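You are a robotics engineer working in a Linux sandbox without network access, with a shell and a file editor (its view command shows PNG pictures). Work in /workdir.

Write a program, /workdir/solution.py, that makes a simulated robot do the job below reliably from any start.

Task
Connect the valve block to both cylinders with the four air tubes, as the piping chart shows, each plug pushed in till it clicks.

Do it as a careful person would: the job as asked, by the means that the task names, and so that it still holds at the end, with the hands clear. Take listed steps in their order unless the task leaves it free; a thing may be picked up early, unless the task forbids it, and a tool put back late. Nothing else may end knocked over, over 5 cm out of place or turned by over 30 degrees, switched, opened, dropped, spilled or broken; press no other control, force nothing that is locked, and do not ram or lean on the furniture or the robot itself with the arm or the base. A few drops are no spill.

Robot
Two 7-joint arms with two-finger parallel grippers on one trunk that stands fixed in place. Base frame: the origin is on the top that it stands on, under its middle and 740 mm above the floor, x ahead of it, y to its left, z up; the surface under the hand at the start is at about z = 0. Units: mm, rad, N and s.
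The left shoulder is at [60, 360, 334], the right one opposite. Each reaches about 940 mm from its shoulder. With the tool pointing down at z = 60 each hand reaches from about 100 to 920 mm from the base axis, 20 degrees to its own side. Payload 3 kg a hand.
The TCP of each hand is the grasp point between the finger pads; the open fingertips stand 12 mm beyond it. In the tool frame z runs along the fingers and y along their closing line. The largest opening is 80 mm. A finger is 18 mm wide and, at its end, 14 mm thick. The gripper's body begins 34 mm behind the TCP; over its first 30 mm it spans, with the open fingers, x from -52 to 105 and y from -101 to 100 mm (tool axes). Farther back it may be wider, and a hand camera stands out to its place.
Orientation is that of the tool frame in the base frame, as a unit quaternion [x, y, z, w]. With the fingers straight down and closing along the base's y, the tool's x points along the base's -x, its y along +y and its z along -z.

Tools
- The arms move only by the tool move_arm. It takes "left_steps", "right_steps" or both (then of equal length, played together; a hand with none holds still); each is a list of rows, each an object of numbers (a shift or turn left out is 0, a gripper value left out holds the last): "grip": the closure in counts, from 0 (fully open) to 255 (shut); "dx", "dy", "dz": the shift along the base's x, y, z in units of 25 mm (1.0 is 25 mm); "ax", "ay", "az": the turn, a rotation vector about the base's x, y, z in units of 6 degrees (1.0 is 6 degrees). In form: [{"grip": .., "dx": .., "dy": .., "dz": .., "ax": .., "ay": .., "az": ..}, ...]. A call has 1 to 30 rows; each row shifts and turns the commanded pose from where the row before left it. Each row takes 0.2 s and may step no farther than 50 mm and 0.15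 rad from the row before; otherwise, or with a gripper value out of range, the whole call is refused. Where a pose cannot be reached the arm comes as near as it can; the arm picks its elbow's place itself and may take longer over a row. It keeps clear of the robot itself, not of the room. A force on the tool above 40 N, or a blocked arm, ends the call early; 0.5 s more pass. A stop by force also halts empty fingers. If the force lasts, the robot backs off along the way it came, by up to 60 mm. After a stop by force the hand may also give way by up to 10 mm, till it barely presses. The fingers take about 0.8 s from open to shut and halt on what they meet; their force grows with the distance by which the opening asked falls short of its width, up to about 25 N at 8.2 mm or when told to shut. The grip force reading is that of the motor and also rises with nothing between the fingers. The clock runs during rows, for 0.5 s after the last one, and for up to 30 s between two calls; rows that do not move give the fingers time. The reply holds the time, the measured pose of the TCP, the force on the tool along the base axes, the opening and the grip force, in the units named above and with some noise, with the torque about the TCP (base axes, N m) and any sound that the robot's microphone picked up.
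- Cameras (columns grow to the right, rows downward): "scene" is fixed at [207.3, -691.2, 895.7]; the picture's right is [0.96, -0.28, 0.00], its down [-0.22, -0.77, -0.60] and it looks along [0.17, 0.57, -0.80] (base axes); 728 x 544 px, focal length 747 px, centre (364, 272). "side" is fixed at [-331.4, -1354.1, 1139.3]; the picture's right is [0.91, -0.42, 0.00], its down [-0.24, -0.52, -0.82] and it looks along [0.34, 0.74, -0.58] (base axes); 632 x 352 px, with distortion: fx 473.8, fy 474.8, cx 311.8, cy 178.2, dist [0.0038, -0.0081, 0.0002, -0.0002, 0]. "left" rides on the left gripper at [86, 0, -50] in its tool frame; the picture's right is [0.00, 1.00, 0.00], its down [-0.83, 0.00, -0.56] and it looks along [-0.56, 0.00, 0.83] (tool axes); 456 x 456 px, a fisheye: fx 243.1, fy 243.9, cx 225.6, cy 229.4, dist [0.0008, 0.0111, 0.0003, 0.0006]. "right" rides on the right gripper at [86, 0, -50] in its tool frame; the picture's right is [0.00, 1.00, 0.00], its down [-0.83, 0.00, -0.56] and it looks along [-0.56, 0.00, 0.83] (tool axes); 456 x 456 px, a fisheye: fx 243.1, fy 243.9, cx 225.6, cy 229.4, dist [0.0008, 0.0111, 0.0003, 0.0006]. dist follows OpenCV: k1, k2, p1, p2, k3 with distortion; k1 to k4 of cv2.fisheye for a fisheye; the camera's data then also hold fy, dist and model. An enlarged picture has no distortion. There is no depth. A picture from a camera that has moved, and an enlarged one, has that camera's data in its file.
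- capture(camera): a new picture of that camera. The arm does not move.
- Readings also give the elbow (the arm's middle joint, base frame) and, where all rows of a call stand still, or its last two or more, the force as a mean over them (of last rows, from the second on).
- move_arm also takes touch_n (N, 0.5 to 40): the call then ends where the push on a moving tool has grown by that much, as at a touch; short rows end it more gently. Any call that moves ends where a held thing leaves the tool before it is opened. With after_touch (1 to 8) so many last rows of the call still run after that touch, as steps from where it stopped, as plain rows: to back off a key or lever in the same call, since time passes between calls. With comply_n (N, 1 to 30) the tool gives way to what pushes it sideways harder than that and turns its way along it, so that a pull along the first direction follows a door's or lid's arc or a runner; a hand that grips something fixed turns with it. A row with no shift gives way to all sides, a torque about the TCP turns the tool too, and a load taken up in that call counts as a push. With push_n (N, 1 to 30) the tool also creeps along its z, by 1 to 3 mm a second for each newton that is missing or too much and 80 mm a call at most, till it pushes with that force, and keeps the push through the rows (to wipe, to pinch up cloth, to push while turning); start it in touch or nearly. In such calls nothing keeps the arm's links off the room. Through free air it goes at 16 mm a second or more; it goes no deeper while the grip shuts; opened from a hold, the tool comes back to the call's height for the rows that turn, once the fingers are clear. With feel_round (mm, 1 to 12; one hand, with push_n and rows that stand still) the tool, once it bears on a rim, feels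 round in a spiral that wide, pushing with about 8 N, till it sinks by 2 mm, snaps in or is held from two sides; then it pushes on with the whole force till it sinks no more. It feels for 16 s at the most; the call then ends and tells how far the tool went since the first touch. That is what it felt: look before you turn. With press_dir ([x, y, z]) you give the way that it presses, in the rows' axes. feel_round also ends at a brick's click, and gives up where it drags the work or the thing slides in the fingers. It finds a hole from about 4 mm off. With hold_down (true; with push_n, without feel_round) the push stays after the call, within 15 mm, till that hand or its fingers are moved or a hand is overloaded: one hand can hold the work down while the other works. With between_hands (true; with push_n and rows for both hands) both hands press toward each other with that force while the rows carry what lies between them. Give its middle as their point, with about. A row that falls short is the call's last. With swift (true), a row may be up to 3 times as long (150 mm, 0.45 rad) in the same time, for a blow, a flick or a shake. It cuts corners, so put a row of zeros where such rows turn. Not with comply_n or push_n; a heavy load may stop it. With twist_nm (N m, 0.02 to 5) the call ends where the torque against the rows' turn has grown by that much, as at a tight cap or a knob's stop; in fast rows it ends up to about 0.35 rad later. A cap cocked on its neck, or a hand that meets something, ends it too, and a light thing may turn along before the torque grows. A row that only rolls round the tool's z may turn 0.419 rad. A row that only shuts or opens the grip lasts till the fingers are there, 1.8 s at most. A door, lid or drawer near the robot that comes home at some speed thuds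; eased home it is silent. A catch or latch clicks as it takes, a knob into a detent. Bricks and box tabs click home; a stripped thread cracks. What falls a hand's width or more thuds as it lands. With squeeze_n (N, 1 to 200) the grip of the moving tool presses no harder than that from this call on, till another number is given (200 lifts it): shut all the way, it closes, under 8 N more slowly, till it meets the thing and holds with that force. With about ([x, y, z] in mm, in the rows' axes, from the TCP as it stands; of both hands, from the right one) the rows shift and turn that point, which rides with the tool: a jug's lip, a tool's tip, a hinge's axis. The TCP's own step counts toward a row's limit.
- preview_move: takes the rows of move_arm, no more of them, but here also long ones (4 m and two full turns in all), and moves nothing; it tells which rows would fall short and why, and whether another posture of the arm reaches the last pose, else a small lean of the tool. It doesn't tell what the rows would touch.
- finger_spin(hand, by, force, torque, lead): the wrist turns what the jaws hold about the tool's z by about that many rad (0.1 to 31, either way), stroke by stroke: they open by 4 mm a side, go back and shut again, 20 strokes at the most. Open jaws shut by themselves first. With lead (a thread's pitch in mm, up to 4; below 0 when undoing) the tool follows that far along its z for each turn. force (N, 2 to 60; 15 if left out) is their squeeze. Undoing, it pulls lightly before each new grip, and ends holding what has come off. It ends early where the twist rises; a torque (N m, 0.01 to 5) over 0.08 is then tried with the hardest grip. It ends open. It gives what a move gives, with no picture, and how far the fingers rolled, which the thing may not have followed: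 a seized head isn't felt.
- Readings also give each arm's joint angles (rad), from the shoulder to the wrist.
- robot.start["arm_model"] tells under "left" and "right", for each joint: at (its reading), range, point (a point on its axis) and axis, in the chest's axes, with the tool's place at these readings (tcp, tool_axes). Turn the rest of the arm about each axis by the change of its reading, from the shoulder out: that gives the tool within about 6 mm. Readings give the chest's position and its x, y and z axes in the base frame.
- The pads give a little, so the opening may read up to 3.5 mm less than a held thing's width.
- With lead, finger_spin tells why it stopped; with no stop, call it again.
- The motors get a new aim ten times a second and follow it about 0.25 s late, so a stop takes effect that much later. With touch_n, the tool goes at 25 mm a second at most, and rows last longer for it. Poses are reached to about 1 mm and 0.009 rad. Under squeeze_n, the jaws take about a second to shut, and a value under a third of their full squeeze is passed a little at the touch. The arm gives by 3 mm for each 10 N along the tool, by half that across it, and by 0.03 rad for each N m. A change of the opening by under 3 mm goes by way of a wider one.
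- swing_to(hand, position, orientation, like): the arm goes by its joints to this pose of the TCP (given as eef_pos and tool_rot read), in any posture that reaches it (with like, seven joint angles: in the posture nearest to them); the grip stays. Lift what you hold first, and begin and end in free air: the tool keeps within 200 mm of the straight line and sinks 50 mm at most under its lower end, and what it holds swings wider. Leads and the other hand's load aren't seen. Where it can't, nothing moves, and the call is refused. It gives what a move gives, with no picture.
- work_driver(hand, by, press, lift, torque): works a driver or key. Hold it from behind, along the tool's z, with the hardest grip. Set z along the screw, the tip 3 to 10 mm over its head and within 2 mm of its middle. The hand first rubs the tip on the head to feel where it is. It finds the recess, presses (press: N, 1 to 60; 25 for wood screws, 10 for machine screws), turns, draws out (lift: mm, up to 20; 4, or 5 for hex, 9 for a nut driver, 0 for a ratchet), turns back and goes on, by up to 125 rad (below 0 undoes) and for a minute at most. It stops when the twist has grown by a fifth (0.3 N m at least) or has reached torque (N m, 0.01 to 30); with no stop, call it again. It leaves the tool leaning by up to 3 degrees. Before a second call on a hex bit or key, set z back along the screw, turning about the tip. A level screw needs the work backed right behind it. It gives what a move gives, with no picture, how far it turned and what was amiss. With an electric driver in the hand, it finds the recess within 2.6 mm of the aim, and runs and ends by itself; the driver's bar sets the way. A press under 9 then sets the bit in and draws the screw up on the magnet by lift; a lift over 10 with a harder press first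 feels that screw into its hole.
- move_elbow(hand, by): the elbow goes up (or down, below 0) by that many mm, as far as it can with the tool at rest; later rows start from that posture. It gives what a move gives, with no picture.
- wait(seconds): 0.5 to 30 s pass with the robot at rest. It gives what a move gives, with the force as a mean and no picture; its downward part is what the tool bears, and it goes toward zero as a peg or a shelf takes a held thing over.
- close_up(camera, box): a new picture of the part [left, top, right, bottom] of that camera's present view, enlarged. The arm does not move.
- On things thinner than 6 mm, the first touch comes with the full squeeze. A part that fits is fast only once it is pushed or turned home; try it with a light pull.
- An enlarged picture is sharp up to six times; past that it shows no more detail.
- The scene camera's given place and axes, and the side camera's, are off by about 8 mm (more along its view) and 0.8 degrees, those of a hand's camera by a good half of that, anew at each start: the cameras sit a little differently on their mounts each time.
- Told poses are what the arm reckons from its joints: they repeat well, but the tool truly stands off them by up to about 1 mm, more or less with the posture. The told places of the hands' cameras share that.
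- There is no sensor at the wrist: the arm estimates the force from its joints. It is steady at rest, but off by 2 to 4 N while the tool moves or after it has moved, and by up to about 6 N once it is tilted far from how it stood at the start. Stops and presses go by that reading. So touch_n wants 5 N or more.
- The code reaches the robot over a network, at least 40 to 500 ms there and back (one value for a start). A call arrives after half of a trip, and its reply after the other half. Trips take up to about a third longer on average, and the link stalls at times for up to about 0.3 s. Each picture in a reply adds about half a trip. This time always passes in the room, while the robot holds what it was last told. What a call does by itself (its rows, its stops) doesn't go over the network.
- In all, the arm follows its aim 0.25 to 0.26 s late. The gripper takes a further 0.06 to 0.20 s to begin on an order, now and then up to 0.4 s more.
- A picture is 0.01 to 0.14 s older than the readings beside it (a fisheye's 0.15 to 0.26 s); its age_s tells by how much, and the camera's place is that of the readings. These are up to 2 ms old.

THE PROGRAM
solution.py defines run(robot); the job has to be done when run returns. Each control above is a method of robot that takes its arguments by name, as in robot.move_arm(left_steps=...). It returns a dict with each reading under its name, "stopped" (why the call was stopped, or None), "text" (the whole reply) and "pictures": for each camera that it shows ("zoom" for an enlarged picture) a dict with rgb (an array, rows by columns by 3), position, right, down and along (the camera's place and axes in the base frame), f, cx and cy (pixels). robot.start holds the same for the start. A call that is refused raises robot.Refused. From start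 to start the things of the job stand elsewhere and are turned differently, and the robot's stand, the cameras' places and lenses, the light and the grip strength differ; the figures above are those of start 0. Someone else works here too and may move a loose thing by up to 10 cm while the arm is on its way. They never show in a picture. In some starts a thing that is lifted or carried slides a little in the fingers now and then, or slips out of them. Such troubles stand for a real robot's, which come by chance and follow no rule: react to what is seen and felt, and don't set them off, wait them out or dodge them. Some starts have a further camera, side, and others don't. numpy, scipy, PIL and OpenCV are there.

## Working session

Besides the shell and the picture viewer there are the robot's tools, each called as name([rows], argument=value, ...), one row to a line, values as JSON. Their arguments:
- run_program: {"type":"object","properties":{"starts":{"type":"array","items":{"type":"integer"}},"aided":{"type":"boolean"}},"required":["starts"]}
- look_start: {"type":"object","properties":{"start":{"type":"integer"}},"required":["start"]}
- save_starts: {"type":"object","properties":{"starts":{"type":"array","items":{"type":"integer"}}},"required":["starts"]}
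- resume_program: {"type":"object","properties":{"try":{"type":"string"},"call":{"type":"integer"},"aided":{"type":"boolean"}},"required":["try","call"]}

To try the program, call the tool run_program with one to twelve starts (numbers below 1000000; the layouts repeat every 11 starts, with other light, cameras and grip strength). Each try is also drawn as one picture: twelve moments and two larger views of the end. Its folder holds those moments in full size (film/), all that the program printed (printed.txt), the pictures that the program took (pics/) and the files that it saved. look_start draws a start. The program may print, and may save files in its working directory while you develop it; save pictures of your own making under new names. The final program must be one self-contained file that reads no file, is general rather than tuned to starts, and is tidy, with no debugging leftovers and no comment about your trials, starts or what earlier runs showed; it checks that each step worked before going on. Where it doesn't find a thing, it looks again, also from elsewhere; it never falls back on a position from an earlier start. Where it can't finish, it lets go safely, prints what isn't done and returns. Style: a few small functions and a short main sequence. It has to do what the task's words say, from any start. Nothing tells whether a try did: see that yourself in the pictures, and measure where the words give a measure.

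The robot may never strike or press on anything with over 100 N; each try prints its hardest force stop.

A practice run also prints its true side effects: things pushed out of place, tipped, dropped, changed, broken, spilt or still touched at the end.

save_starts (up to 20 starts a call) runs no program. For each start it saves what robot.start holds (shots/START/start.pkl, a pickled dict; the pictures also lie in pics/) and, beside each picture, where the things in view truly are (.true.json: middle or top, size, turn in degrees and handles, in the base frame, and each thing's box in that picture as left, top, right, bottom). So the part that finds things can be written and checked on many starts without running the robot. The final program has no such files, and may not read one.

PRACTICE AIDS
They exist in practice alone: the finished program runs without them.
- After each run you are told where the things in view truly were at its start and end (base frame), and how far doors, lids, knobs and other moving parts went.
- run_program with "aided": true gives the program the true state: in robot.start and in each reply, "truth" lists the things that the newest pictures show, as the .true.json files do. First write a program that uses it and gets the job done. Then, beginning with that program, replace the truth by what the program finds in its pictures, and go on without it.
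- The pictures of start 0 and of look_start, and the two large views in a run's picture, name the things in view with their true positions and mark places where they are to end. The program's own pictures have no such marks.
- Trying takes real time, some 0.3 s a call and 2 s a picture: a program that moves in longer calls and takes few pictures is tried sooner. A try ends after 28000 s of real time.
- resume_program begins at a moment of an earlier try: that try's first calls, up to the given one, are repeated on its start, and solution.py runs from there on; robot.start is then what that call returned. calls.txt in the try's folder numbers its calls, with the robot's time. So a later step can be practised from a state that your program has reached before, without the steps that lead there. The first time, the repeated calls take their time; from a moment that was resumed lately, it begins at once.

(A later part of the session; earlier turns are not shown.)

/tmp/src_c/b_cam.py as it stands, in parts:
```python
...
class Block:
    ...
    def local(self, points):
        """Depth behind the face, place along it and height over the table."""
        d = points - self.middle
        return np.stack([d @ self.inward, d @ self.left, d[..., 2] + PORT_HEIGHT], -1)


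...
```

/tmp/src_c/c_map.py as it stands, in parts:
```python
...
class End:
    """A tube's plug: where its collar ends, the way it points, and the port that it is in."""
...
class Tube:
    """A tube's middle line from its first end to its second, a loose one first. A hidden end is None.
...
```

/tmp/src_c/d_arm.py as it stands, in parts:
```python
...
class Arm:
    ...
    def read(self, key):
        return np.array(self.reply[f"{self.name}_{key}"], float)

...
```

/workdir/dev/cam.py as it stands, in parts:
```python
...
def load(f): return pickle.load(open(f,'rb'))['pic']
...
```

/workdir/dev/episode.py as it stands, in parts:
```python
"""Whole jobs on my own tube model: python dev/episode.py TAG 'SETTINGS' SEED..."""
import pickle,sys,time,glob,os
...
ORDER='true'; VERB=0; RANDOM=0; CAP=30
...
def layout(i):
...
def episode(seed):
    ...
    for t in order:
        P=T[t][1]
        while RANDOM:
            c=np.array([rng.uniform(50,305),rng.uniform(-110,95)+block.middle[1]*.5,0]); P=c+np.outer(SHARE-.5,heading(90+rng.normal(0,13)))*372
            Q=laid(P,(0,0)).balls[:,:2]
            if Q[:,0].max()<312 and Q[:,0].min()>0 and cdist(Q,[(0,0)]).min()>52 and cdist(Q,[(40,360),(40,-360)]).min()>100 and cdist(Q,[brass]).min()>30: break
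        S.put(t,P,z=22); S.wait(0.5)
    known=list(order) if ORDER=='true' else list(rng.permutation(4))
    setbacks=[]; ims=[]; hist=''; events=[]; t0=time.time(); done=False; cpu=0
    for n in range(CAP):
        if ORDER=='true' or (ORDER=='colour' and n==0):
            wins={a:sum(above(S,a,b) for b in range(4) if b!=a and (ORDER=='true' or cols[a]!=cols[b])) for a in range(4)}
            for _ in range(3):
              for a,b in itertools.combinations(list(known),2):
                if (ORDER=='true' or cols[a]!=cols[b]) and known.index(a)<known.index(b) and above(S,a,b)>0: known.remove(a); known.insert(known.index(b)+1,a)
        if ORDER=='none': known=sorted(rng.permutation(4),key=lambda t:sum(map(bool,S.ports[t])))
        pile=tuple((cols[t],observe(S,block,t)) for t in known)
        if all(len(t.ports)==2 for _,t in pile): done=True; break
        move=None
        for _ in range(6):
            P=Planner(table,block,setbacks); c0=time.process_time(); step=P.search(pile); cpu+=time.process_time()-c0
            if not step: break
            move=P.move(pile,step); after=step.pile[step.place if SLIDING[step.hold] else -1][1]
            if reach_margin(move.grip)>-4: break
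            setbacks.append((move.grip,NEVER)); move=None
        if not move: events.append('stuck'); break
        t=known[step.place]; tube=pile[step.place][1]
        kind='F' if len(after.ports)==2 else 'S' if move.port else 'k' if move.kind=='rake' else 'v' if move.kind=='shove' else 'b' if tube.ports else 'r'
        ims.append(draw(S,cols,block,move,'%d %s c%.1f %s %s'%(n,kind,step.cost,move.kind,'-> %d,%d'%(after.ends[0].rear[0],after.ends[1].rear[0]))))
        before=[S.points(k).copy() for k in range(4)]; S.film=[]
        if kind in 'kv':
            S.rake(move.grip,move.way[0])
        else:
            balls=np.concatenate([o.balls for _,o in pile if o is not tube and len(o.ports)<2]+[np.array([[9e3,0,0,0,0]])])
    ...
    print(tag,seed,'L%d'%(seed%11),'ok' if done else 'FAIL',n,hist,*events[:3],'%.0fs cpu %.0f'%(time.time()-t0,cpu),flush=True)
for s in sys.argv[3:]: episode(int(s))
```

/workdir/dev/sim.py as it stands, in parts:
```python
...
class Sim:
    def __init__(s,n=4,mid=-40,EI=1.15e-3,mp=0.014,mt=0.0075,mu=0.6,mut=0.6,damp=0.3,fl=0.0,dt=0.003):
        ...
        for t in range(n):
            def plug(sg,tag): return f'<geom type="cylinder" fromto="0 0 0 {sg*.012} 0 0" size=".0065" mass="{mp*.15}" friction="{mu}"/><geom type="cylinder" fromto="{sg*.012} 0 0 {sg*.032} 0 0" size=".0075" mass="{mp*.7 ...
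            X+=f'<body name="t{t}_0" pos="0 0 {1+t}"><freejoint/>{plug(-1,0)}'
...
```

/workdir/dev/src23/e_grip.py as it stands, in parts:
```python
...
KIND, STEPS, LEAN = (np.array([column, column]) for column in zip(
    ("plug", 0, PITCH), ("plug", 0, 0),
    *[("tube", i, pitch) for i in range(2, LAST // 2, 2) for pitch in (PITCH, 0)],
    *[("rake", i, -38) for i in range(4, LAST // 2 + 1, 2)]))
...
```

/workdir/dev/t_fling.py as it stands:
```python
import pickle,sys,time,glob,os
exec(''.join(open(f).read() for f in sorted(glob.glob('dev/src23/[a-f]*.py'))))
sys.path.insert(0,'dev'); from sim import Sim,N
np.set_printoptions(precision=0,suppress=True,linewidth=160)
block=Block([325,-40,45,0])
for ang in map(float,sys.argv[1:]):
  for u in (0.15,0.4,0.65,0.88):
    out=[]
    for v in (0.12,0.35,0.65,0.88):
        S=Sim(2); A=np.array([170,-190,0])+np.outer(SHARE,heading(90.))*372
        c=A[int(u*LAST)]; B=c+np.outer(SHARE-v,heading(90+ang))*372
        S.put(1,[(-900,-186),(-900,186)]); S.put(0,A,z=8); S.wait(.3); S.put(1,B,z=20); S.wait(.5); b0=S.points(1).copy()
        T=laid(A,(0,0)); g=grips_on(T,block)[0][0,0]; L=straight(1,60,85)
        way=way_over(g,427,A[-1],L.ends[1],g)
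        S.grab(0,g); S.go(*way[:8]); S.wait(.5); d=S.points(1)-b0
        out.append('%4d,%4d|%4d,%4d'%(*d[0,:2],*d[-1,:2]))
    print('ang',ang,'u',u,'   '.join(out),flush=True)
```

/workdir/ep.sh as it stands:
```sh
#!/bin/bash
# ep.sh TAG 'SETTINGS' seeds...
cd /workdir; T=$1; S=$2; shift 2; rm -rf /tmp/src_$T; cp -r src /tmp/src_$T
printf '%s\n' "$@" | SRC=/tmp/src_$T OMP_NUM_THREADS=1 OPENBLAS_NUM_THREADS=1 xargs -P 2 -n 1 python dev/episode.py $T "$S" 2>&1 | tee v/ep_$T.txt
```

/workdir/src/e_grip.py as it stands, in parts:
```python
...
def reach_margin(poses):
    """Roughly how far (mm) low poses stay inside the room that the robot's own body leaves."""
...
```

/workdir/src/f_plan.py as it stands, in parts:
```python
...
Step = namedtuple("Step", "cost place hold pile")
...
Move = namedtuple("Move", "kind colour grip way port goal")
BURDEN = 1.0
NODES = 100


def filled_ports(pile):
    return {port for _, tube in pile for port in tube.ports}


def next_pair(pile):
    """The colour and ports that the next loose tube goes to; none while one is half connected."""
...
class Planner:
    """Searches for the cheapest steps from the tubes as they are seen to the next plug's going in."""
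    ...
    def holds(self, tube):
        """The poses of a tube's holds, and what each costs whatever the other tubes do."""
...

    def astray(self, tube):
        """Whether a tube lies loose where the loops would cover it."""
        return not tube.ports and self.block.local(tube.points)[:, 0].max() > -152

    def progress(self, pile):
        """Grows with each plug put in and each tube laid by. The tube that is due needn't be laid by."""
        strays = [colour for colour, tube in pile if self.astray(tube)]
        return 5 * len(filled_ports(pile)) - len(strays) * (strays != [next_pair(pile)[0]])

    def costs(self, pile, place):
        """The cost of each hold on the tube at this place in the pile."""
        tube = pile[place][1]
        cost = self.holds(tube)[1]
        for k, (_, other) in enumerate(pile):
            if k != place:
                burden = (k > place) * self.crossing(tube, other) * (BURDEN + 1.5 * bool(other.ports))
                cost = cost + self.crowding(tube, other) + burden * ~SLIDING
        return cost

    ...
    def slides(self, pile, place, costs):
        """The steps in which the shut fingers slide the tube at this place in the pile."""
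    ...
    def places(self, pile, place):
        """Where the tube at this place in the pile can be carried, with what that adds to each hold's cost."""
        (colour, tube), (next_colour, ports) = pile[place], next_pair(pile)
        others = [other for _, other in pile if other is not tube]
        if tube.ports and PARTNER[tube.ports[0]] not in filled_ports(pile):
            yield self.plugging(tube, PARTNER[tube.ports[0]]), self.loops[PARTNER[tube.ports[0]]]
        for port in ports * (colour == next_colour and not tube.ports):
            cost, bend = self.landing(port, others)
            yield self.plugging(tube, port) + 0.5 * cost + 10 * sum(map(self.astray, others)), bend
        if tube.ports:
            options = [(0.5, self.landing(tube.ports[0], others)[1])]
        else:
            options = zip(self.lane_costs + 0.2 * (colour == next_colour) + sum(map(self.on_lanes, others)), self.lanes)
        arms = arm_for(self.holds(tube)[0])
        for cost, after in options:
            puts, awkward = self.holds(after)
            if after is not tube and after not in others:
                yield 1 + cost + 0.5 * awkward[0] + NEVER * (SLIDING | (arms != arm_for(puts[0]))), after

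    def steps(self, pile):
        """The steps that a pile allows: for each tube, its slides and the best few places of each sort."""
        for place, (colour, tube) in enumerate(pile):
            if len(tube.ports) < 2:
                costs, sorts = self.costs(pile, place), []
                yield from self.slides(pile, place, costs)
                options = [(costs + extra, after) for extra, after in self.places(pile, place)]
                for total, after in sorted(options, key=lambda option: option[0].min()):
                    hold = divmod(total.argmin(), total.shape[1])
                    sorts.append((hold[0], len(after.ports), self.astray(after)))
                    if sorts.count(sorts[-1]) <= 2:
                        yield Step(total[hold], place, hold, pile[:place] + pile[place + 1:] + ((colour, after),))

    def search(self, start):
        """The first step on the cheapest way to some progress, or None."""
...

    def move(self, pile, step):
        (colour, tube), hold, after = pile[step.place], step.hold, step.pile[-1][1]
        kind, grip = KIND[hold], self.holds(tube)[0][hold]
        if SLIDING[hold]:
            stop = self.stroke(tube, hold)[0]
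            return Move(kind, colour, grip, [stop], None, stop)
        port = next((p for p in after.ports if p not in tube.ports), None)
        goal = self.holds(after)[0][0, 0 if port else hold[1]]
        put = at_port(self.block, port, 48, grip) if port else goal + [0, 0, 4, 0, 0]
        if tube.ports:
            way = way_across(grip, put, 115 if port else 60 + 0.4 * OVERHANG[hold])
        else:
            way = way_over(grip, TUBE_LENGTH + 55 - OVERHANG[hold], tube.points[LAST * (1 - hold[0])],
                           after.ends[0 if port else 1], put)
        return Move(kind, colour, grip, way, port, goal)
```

View /workdir/v/tmp.png

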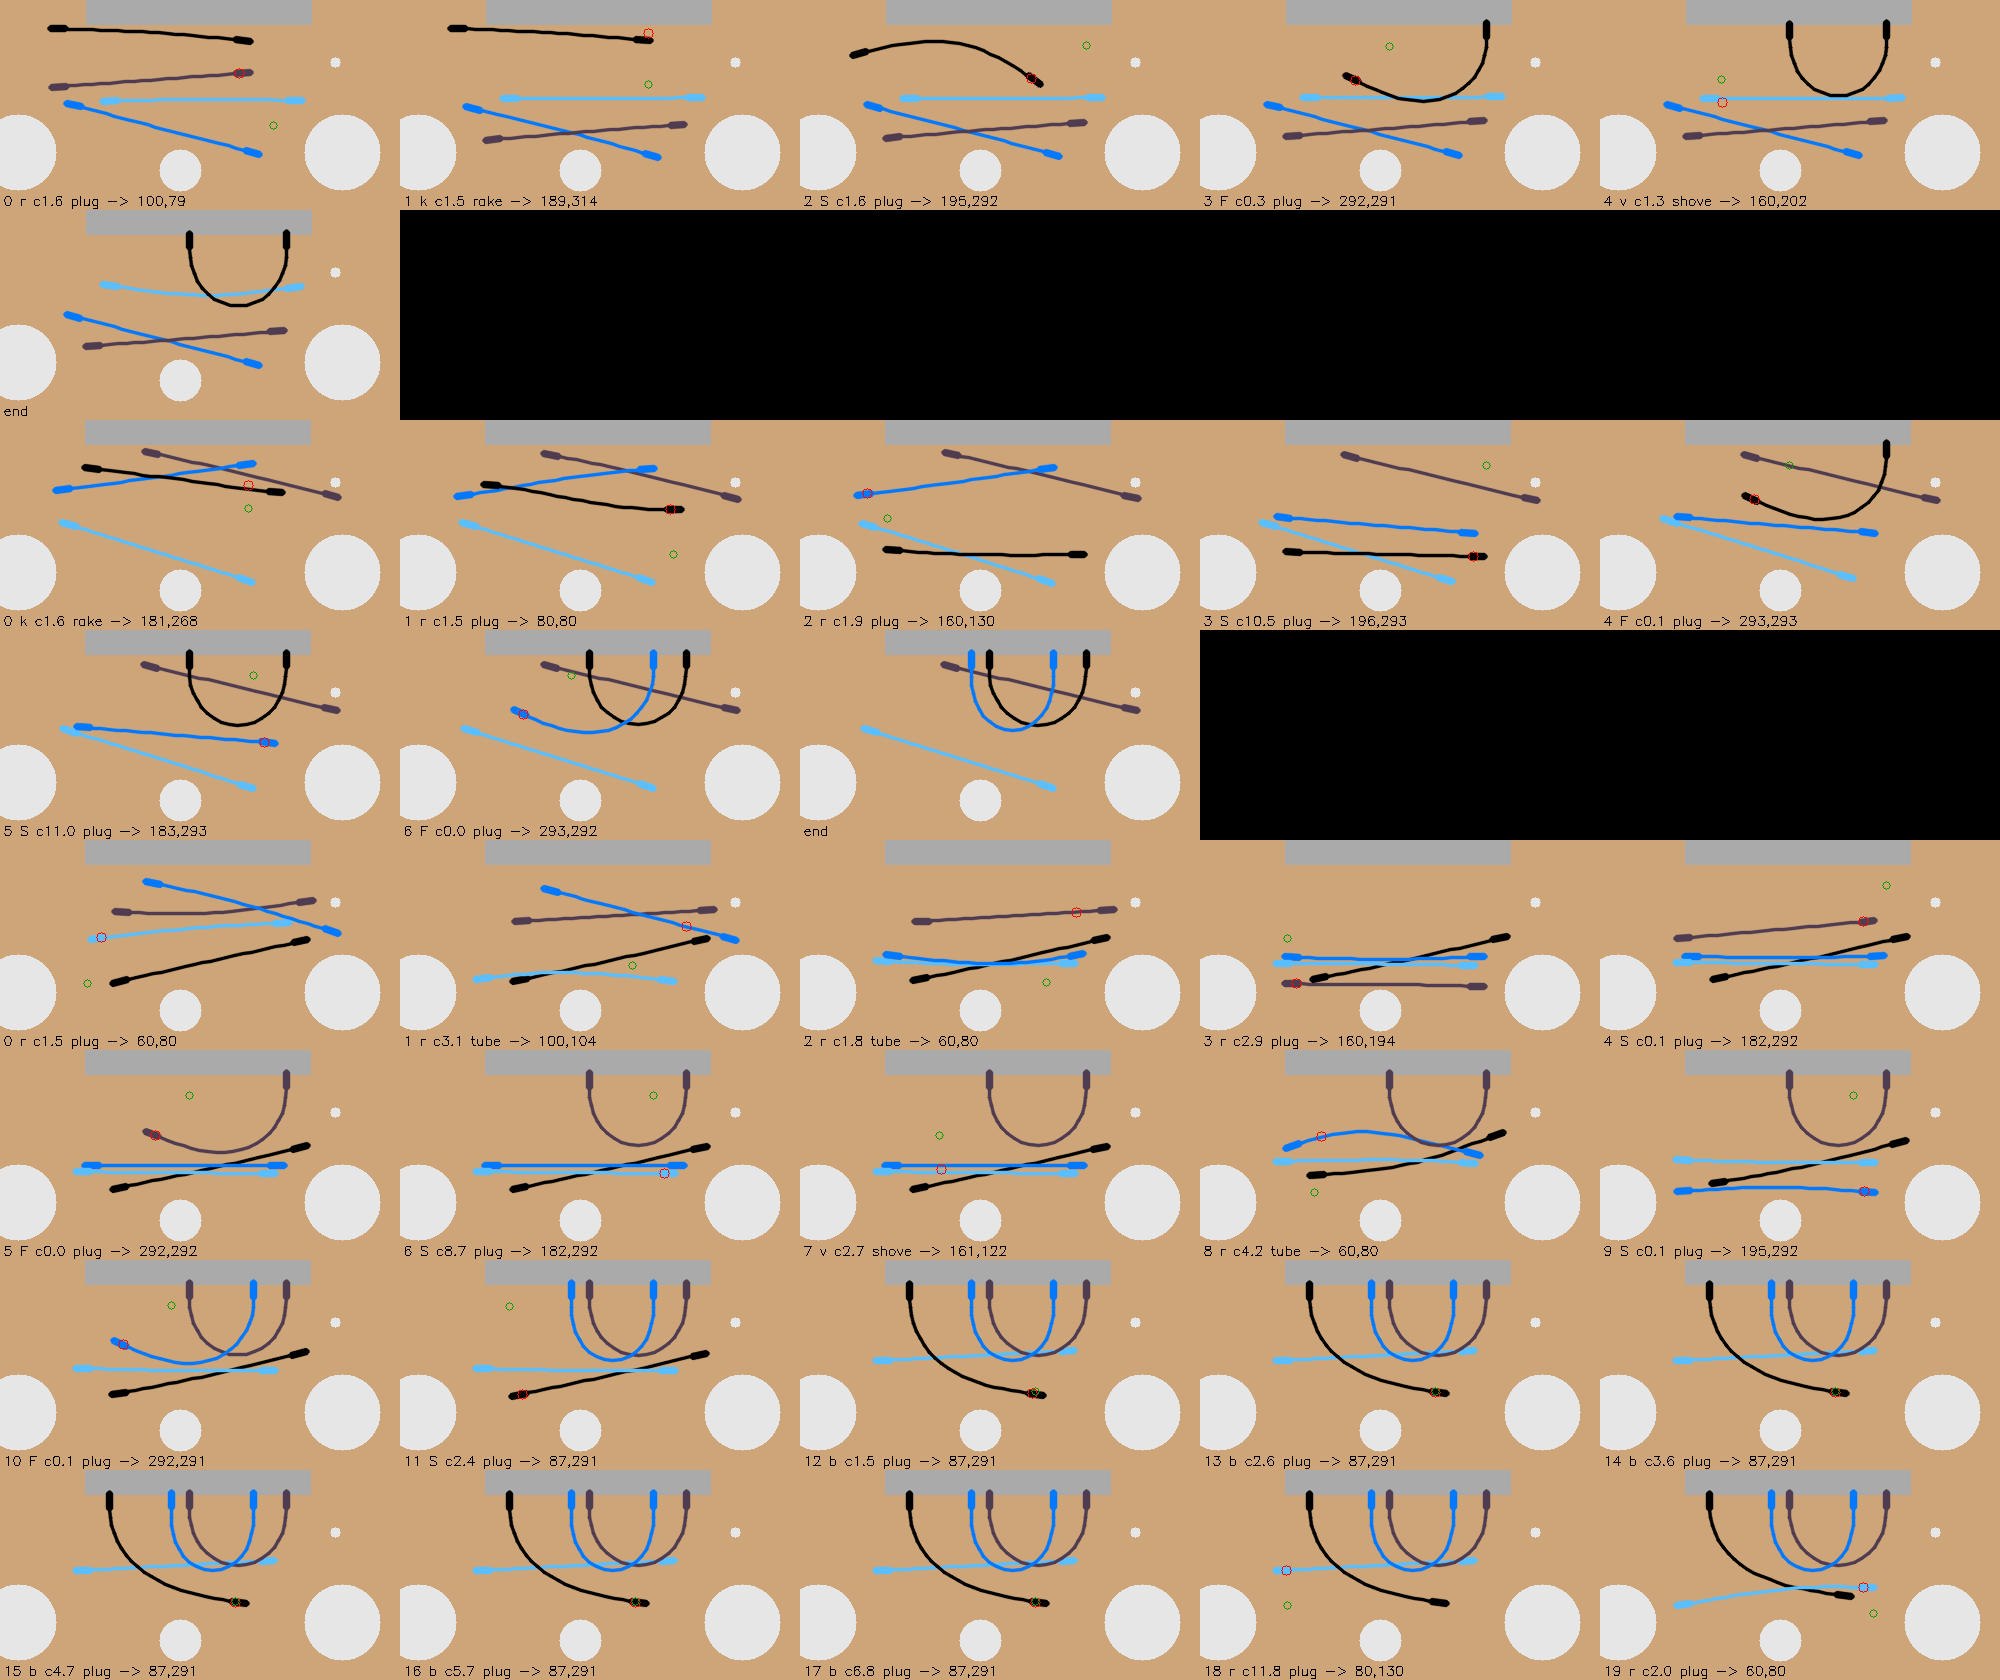

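View /workdir/v/Ec_3.png

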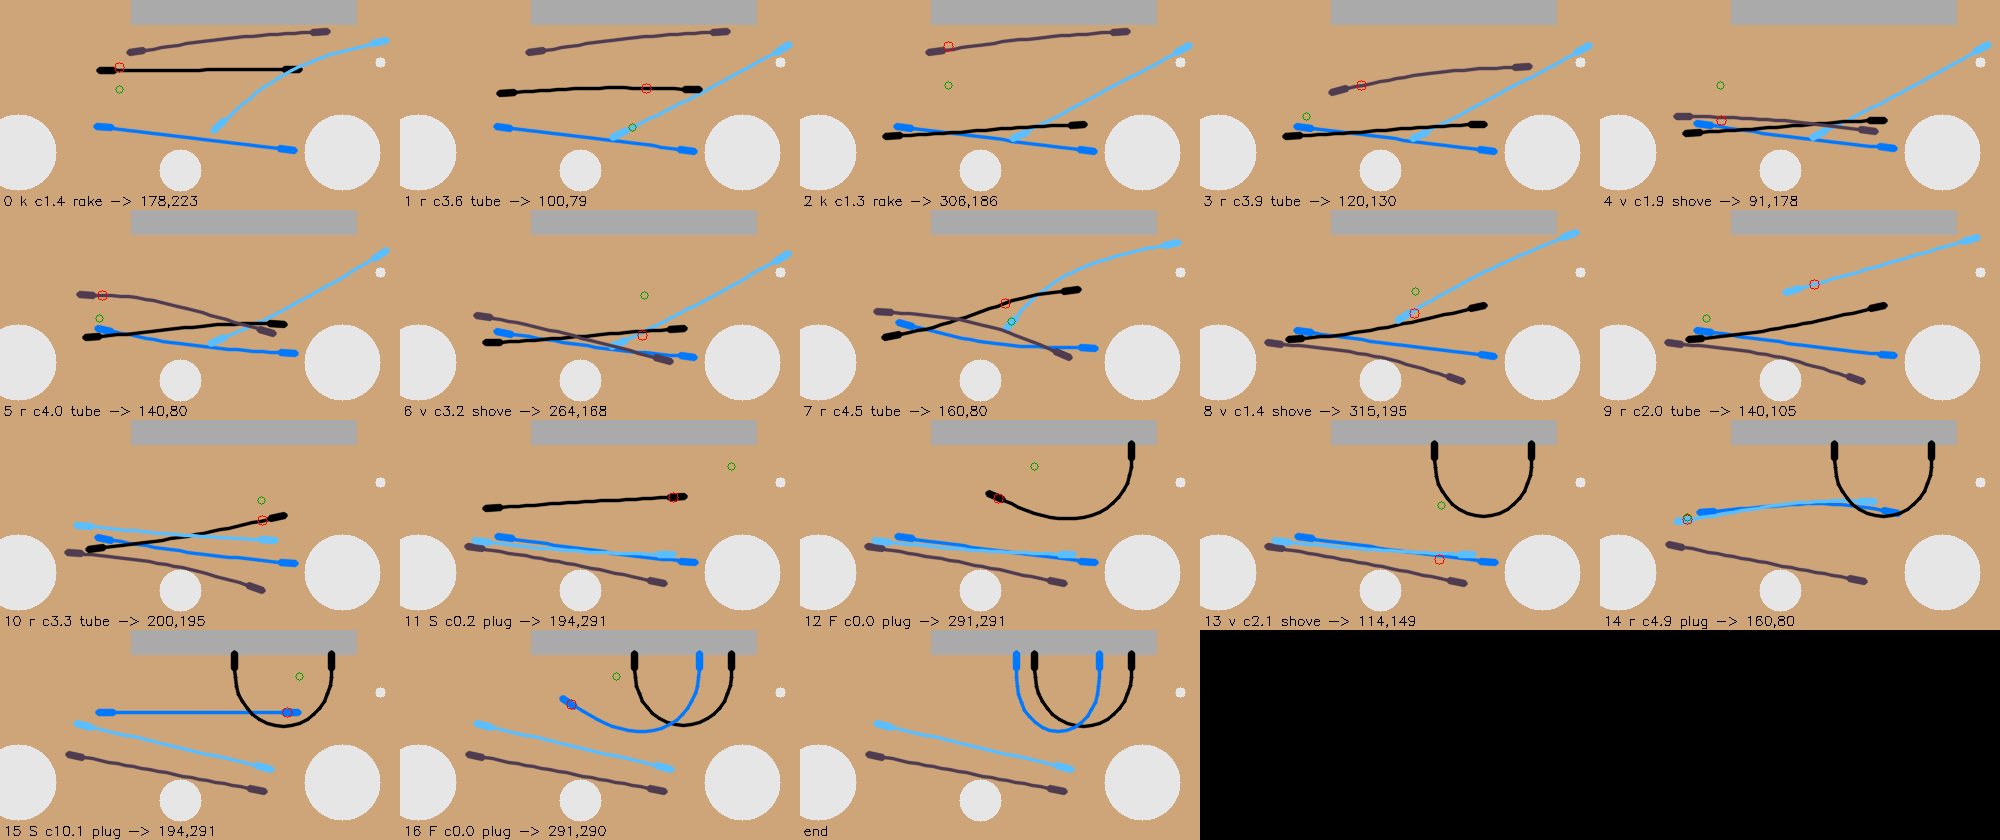

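```bash
cd /workdir && python - <<'E'
s=open('dev/episode.py').read()
s=s.replace("        move=None\n        for _ in range(6):","        states.append(([(c,[(e.rear,e.yaw,e.port) for e in t.ends],t.points) for c,t in pile],list(setbacks))); pickle.dump(states,open('/tmp/st_%s_%d.pkl'%(tag,seed),'wb'))\n        move=None\n        for _ in range(6):")
s=s.replace("done=False; cpu=0","done=False; cpu=0; states=[]")
s=s.replace("if reach_margin(move.grip)>-4: break\n","if reach_margin(move.grip)>-4: break\n            hist+='u'\n")
s=s.replace("for s in sys.argv[3:]: episode(int(s))","""def show(seed,n):
    table,block,T=layout(seed%11); st,sb=pickle.load(open('/tmp/st_%s_%d.pkl'%(tag,seed),'rb'))[n]
    pile=tuple((c,Tube([End(r,y,port=p) for r,y,p in E],P)) for c,E,P in st); P=Planner(table,block,sb)
    for c,t in pile: print(c,[e.port or (*e.rear[:2].round().astype(int).tolist(),int(e.yaw)) for e in t.ends],'astray'*int(P.astray(t)))
    for s in sorted(P.steps(pile),key=lambda s:s.cost)[:TOP]:
        a=s.pile[s.place if SLIDING[s.hold] else -1][1]; g=P.holds(pile[s.place][1])[0][s.hold]
        print('%.1f'%s.cost,s.place,KIND[s.hold],STEPS[s.hold],g,'own %.1f all %.1f m %d'%(P.holds(pile[s.place][1])[1][s.hold],P.costs(pile,s.place)[s.hold],reach_margin(g)),[e.port or e.rear[:2].round().astype(int).tolist() for e in a.ends],P.progress(s.pile)-P.progress(pile))
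    s=P.search(pile); print('best',s and (s.cost,s.place,KIND[s.hold]))
for s in sys.argv[3:]: show(*map(int,s.split(':'))) if ':' in s else episode(int(s))""").replace("CAP=30\n","CAP=30; TOP=12\n")
open('dev/episode.py','w').write(s)
E
timeout 570 ./ep.sh c "CAP=22" 7 1; python dev/episode.py c "" 7:5 7:4 1:3
```

```text
c 7 L7 FAIL 5 rkSFv stuck 31s cpu 9
c 1 L1 FAIL 7 krrSFSF stuck 48s cpu 10
blue [(138, 218, 75), (43, -141, -104)] 
blue [(205, -232, -82), (208, 138, 81)] astray
black [(108, -195, -85), (78, 175, 94)] 
black ['STOPPER IN', '1B'] 
1.3 1 rake 1 [215. 130.  16. 180. -38.] own 0.0 all 0.0 m 40 [[205, -232], [165, 137]] 0
1.3 1 shove 1 [199. 130.  16.   2. -38.] own 0.0 all 0.0 m 85 [[205, -232], [252, 139]] 0
1.3 1 rake 3 [213. 114.  16. 180. -38.] own 0.0 all 0.0 m 30 [[205, -232], [166, 137]] 0
1.3 1 shove 3 [197. 114.  16.   2. -38.] own 0.0 all 0.0 m 94 [[205, -232], [250, 139]] 0
1.4 1 shove 5 [195.  98.  16.   2. -38.] own 0.0 all 0.0 m 104 [[205, -232], [247, 139]] 0
1.4 2 plug 0 [ 108. -207.   16.  -85.   20.] own 0.0 all 0.0 m 26 [[100, -196], [80, 175]] 0
1.4 1 shove -4 [197. 170.  16.   2. -38.] own 0.0 all 0.0 m 60 [[205, -232], [246, 139]] 0
1.4 1 shove -2 [195. 154.  16.   2. -38.] own 0.0 all 0.0 m 67 [[205, -232], [246, 139]] 0
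1.5 2 plug 0 [ 108. -207.   16.  -85.   20.] own 0.0 all 0.0 m 26 [[120, -196], [80, 174]] 0
1.5 1 shove 8 [192.  74.  16.   2. -38.] own 0.0 all 0.0 m 120 [[205, -232], [238, 139]] 0
1.6 1 rake 5 [211.  98.  16. 180. -38.] own 0.0 all 0.0 m 20 [[205, -232], [169, 137]] 0
1.7 1 rake -2 [227. 154.  16. 180. -38.] own 0.0 all 0.0 m 21 [[205, -232], [170, 137]] 0
best None
blue [(138, 218, 75), (43, -141, -104)] 
blue [(161, -235, -89), (159, 137, 90)] 
black [(108, -195, -85), (78, 175, 94)] 
black ['STOPPER IN', '1B'] 
1.3 1 shove 1 [151. 129.  16.   2. -38.] own 0.0 all 0.0 m 52 [[161, -235], [203, 138]] 0
1.3 1 shove 3 [152. 112.  16.   2. -38.] own 0.0 all 0.0 m 64 [[161, -235], [201, 138]] 0
1.4 1 shove 5 [152.  96.  16.   2. -38.] own 0.0 all 0.0 m 77 [[161, -235], [198, 138]] 0
1.4 2 tube 2 [ 106. -179.   16.  -85.   20.] own 0.0 all 0.0 m 37 [[100, -196], [80, 175]] 0
1.5 1 shove -2 [143. 153.  16.   2. -38.] own 0.0 all 0.1 m 28 [[161, -235], [197, 138]] 0
1.5 2 tube 2 [ 106. -179.   16.  -85.   20.] own 0.0 all 0.0 m 37 [[100, -196], [105, 176]] 0
1.5 1 shove 8 [152.  72.  16.   2. -38.] own 0.0 all 0.0 m 89 [[161, -235], [189, 138]] 0
1.6 1 shove -4 [143. 169.  16.   2. -38.] own 0.0 all 0.2 m 17 [[161, -235], [197, 138]] 0
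1.7 2 plug 0 [ 77. 187.  16.  95.  20.] own 0.0 all 0.2 m 26 [[60, 196], [105, -173]] 0
1.7 2 tube 2 [ 106. -179.   16.  -85.   20.] own 0.0 all 0.0 m 37 [[80, -196], [195, 158]] -1
1.8 1 shove 11 [152.  48.  16.   2. -38.] own 0.0 all 0.0 m 81 [[161, -235], [173, 137]] 0
1.8 2 plug 0 [ 77. 187.  16.  95.  20.] own 0.0 all 0.2 m 26 [[80, 196], [105, -175]] 0
best (np.float64(1.324010667626097), 1, np.str_('shove'))
black [(294, 47, 76), (208, -315, -103)] astray
blue [(30, -126, -107), (141, 229, 72)] 
black [(76, -196, -91), (85, 176, 88)] 
blue [(130, -175, -94), (161, 196, 85)] 
1.4 3 shove 3 [ 124. -150.   16.   -2.  -38.] own 0.0 all 0.0 m 18 [[189, -176], [161, 196]] -2
1.4 0 rake 1 [300.  39.  16. 180. -38.] own 0.0 all 0.0 m 86 [[191, 47], [208, -315]] 0
1.4 3 shove 5 [ 125. -134.   16.   -2.  -38.] own 0.0 all 0.0 m 32 [[185, -176], [161, 196]] -2
1.4 3 shove 3 [151. 172.  16.   2. -38.] own 0.0 all 0.1 m 21 [[130, -175], [202, 198]] -2
1.4 3 shove 5 [149. 156.  16.   2. -38.] own 0.0 all 0.1 m 31 [[130, -175], [199, 198]] -2
1.5 0 rake 5 [292.   8.  16. 180. -38.] own 0.0 all 0.0 m 76 [[203, 47], [208, -315]] 0
1.5 3 shove 8 [ 127. -110.   16.   -2.  -38.] own 0.0 all 0.0 m 53 [[174, -176], [161, 196]] 0
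1.6 3 shove 1 [152. 188.  16.   2. -38.] own 0.1 all 0.2 m 12 [[130, -175], [204, 198]] -2
1.6 3 shove 8 [147. 132.  16.   2. -38.] own 0.0 all 0.0 m 47 [[130, -175], [190, 197]] -2
1.6 3 shove 1 [ 123. -166.   16.   -2.  -38.] own 0.3 all 0.3 m 5 [[192, -176], [161, 196]] -2
1.6 2 plug 0 [  76. -208.   16.  -91.   20.] own 0.0 all 0.1 m 30 [[80, -196], [80, 176]] 0
1.7 0 rake 8 [ 287.  -16.   16. -180.  -38.] own 0.0 all 0.0 m 70 [[218, 47], [208, -315]] 0
best (np.float64(10.549082582773762), 2, np.str_('plug'))
```

```bash
cd /workdir && python - <<'E'
s=open('dev/sim.py').read()
s=s.replace('''<geom type="cylinder" fromto="{sg*.012} 0 0 {sg*.032} 0 0" size=".0075" mass="{mp*.75}" friction="{mu}"/>''','''<geom type="box" pos="{sg*.022} 0 0" size=".010 .0068 .0068" mass="{mp*.75}" friction="{mu}"/>''')
open('dev/sim.py','w').write(s)
E
(OMP_NUM_THREADS=1 python dev/t_fling.py 10 > /tmp/f1 &) ; OMP_NUM_THREADS=1 python dev/t_fling.py 25 > /tmp/f2; sleep 3; cat /tmp/f1 /tmp/f2
```

```text
ang 10.0 u 0.15    7,   3|  58,   9      5,   5|  56,  11      0,  13|  43,  18     -2,  17|  35,  22
ang 10.0 u 0.4    7,   1|   9,   0      4,   2|  50,   7      2,   0|  42,   5      0,   1|  30,   5
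ang 10.0 u 0.65    5,   0|   5,   2      5,   1|   6,   0      2,   1|  41,   5      2,   0|  28,   4
ang 10.0 u 0.88    5,   2|   3,   0      4,   1|   3,   1      3,   0|   4,   0      1,   0|  38,   5
ang 25.0 u 0.15   39,  46|  77,  48     17,  30| 122,  61    -17,  65|  79,  95    -21,  53|  48,  78
ang 25.0 u 0.4   17,  46|  21,  14     23,  21|  72,  35      3,   6|  77,  31      9,  10|  57,  28
ang 25.0 u 0.65   17,   2|   2,  -5     28,  -9|  35, -10      4,   3|  58,  23      4,   3|  42,  15
ang 25.0 u 0.88   -1,   7|  20,  15      3,   1|  -1,   0      3,   0|   5,   0      0,   0|  24,   8
```

```bash
cd /workdir && python - <<'E'
s=open('src/f_plan.py').read()
s=s.replace("BURDEN = 1.0\nNODES = 100\n","BURDEN = 0.8\n")
old=s[s.index("    def astray"):s.index("    def costs")]
new='''    def astray(self, tube):
        """How far (mm) a loose tube reaches into the room that the loops will take up."""
        return 0 if tube.ports else max(self.block.local(tube.points)[:, 0].max() + 152, 0)

    def progress(self, pile):
        """Grows with each plug put in and each tube laid by. The tube that is next needn't be laid by."""
        strays = [colour for colour, tube in pile if self.astray(tube)]
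        return 5 * len(filled_ports(pile)) - len(strays) * (strays != [next_pair(pile)[0]])

    def due(self, pile):
        """The places in the pile of the tubes that progress waits for."""
        next_colour = next_pair(pile)[0]
        needs = [(len(tube.ports) == 1, self.astray(tube) > 0, colour == next_colour and not tube.ports)
                 for colour, tube in pile]
        return next((np.flatnonzero(need) for need in zip(*needs) if any(need)), [])

'''
s=s.replace(old,new)
s=s.replace("0.5 * cost + 10 * sum(map(self.astray, others)), bend","0.8 * cost + sum(map(self.astray, others)) / 3, bend")
old=s[s.index("    def steps"):s.index("    def move")]
new='''    def carries(self, pile, place, costs):
        """The steps in which the tube at this place is carried: the best two of each sort."""
        options, sorts = [(costs + extra, after) for extra, after in self.places(pile, place)], []
        for total, after in sorted(options, key=lambda option: option[0].min()):
            hold = divmod(total.argmin(), total.shape[1])
            sorts.append((hold[0], len(after.ports), self.astray(after) > 0))
            if sorts.count(sorts[-1]) <= 2:
                yield Step(total[hold], place, hold, pile[:place] + pile[place + 1:] + ((pile[place][0], after),))

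    def steps(self, pile, depth):
        """The steps worth thinking of: at first any, later on only those that carry a tube which is due."""
        for place in self.due(pile) if depth else range(len(pile)):
            if len(pile[place][1].ports) < 2:
                costs = self.costs(pile, place)
                yield from self.carries(pile, place, costs)
                yield from () if depth else self.slides(pile, place, costs)

    def search(self, start):
        """The first of the cheapest three steps to some progress, else any that shifts a due tube, or None."""
        queue, count, level = [(0, 0, 0, start, None)], itertools.count(1), self.progress(start)
        while queue:
            spent, _, depth, pile, first = heapq.heappop(queue)
            if pile is None:
                return first
            for step in filter(lambda step: step.cost < 15, self.steps(pile, depth)):
                if self.progress(step.pile) > level and not SLIDING[step.hold]:
                    heapq.heappush(queue, (spent + step.cost, next(count), 0, None, first or step))
                elif depth < 2:
                    heapq.heappush(queue, (spent + step.cost, next(count), depth + 1, step.pile, first or step))
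                if not depth and step.place in self.due(start):
                    heapq.heappush(queue, (step.cost + 7, next(count), 0, None, step))
        return None

'''
s=s.replace(old,new)
open('src/f_plan.py','w').write(s)
s=open('dev/episode.py').read()
s=s.replace("P.steps(pile)","P.steps(pile,0)").replace("'astray'*int(P.astray(t))","'astray'*int(P.astray(t)>0)")
open('dev/episode.py','w').write(s)
E
timeout 575 ./ep.sh d "CAP=24" 7 1 4 3 0 10 2 5 6 8 9
```

```text
d 7 L7 ok 13 rkSFvvSFSFrSF 58s cpu 3
d 1 L1 ok 15 krkrkrSFSFSFrSF 72s cpu 4
d 4 L4 ok 13 rrkrSFSFrSFSF 73s cpu 2
d 3 L3 ok 18 rkrvrrSFrSFvSFvrSF 85s cpu 5
d 10 L10 ok 13 rrkSFSFSvbFSF 55s cpu 2
d 0 L0 ok 20 rkkrrSFvvvrkrSFvSFSF 97s cpu 7
d 2 L2 ok 12 rrkrSFSFSFSF 58s cpu 2
d 5 L5 ok 18 krkrrSFvrSvFSbFrSF 86s cpu 4
d 6 L6 ok 13 rrkrSFSFSFrSF 83s cpu 4
d 8 L8 ok 13 krkrSFSFrSFSF 114s cpu 5
d 9 L9 ok 19 rkrrrxSkFrSFrSvFkSF 155s cpu 9
```

```bash
cd /workdir && cat dev/e18.py | cut -c1-260; grep -n "LOOK_JOINTS" -r dev/src22 | cut -c1-200
```

```text
import time,os,pickle
np.set_printoptions(precision=2,suppress=True,linewidth=200)
START=int(os.getcwd().split('start')[-1])
_f=open('log.txt','a')
def log(*a): print(*a,file=_f,flush=True)
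def run(robot):
    L,R=Arm(robot,1),Arm(robot,-1)
    R.park(); L.park(); L.to_lookout()
    V={4:0,5:1,7:2,8:3}[START]
    BACK=[[2.4,0.3,-1.0,2.8,2.0,0.3,-1.6],[2.0,0.2,-0.7,2.6,2.6,0.0,-2.4]][V==2]
    OUT=[[0.7,0.5,0.7,2.2,-1.5,0.4,1.1],[0.4,0.7,0.9,2.2,-1.6,0.6,1.1]][V==2]
    block=Block([325,0,45,0])
    def st(g,*s):
        d=L.pose()-g; return '%s e%s q%s %s'%('OK' if abs(d).max()<2.2 else d.round(),L.read('elbow').round(),L.read('joint angles')[4:].round(1),' '.join(x[28:55] for x in s if x))
    def down(g):
        s=[L.go(raised(g,g[2]+25),step=25),L.go(g,step=5,touch_n=8)]
        if V==3 and abs(L.pose()-g).max()>2.2:
            a=st(g,*s); L.reply=L.call('move_elbow',hand='left',by=-60); b=L.read('elbow').round(); s=['.'*28+'AFTER',L.go(g,step=5,touch_n=8)]; log('      elbow',a,b)
        return st(g,*s)
    for g,to in [((190,40,-70),120),((165,35,-80),120),((215,45,-62),120),((190,-25,-70),80),((190,-60,-70),20),((60,-200,-110),-84),
                 ((100,-205,-90),'SI'),((100,-150,-90),(100,-207,-90)),((110,-120,-90),(80,-207,-95)),((140,-208,-90),(120,-207,-85)),((60,-205,-100),'2A')]:
        g=pose([g[0],g[1],22],g[2],20)
        if isinstance(to,int): put=pose([277,to,60],0,20); way=way_across(g,put,115)
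        elif isinstance(to,str):
            y={'SI':-236,'2A':-60}[to]; put=pose([277,y,60],0,20); way=way_over(g,427,np.array([g[0],170,0.]),End(np.array([200,y+285,0.]),63),put)
        else: put=pose([to[0],to[1],24],to[2],20); way=way_over(g,427,np.array([g[0],170,0.]),End(np.array([90,175,0.]),-to[2]),put)
        ok=L.can_reach(*way_to(g),g,*way); t0=L.reply['time_s']
        s0=L.go(*way_to(g)); H=raised(g,130); r=''
        like=BACK if g[1]>-30 else OUT if g[1]<-90 else None
        if V in (1,2) and like:
            try: L.reply=L.call('swing_to',hand='left',position=H[:3].tolist(),orientation=attitude(H).as_quat().tolist(),like=like)
            except robot.Refused as e: r='refused'
        a=down(g); t1=L.reply['time_s']-t0
        s=L.go(*way[:-1],step=18); d=abs(L.pose()-way[-2]).max(); b=down(put)
        log(g[[0,1,3]].astype(int),to,'' if ok else 'NO',r,s0 and s0[28:55] or '',a,'%.0fs |'%t1,s and s[10:55] or '','%.0f'%d if d>2.5 else '',b)
        stand_back(L)
dev/src22/d_arm.py:5:LOOK_JOINTS = [1.0, -0.1, 0.1, 2.3, 0, 1.0, 1.1]
dev/src22/d_arm.py:94:                                   orientation=attitude(LOOK).as_quat().tolist(), like=LOOK_JOINTS)
```

```bash
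cd /workdir && (nohup nice -n 15 sh -c "./ep.sh n \"CAP=30; ORDER='none'\" $(seq -s ' ' 11 32); ./ep.sh o \"CAP=30; ORDER='colour'\" $(seq -s ' ' 11 32)" > /dev/null 2>&1 &); sleep 1; echo started
```

```text
started
```

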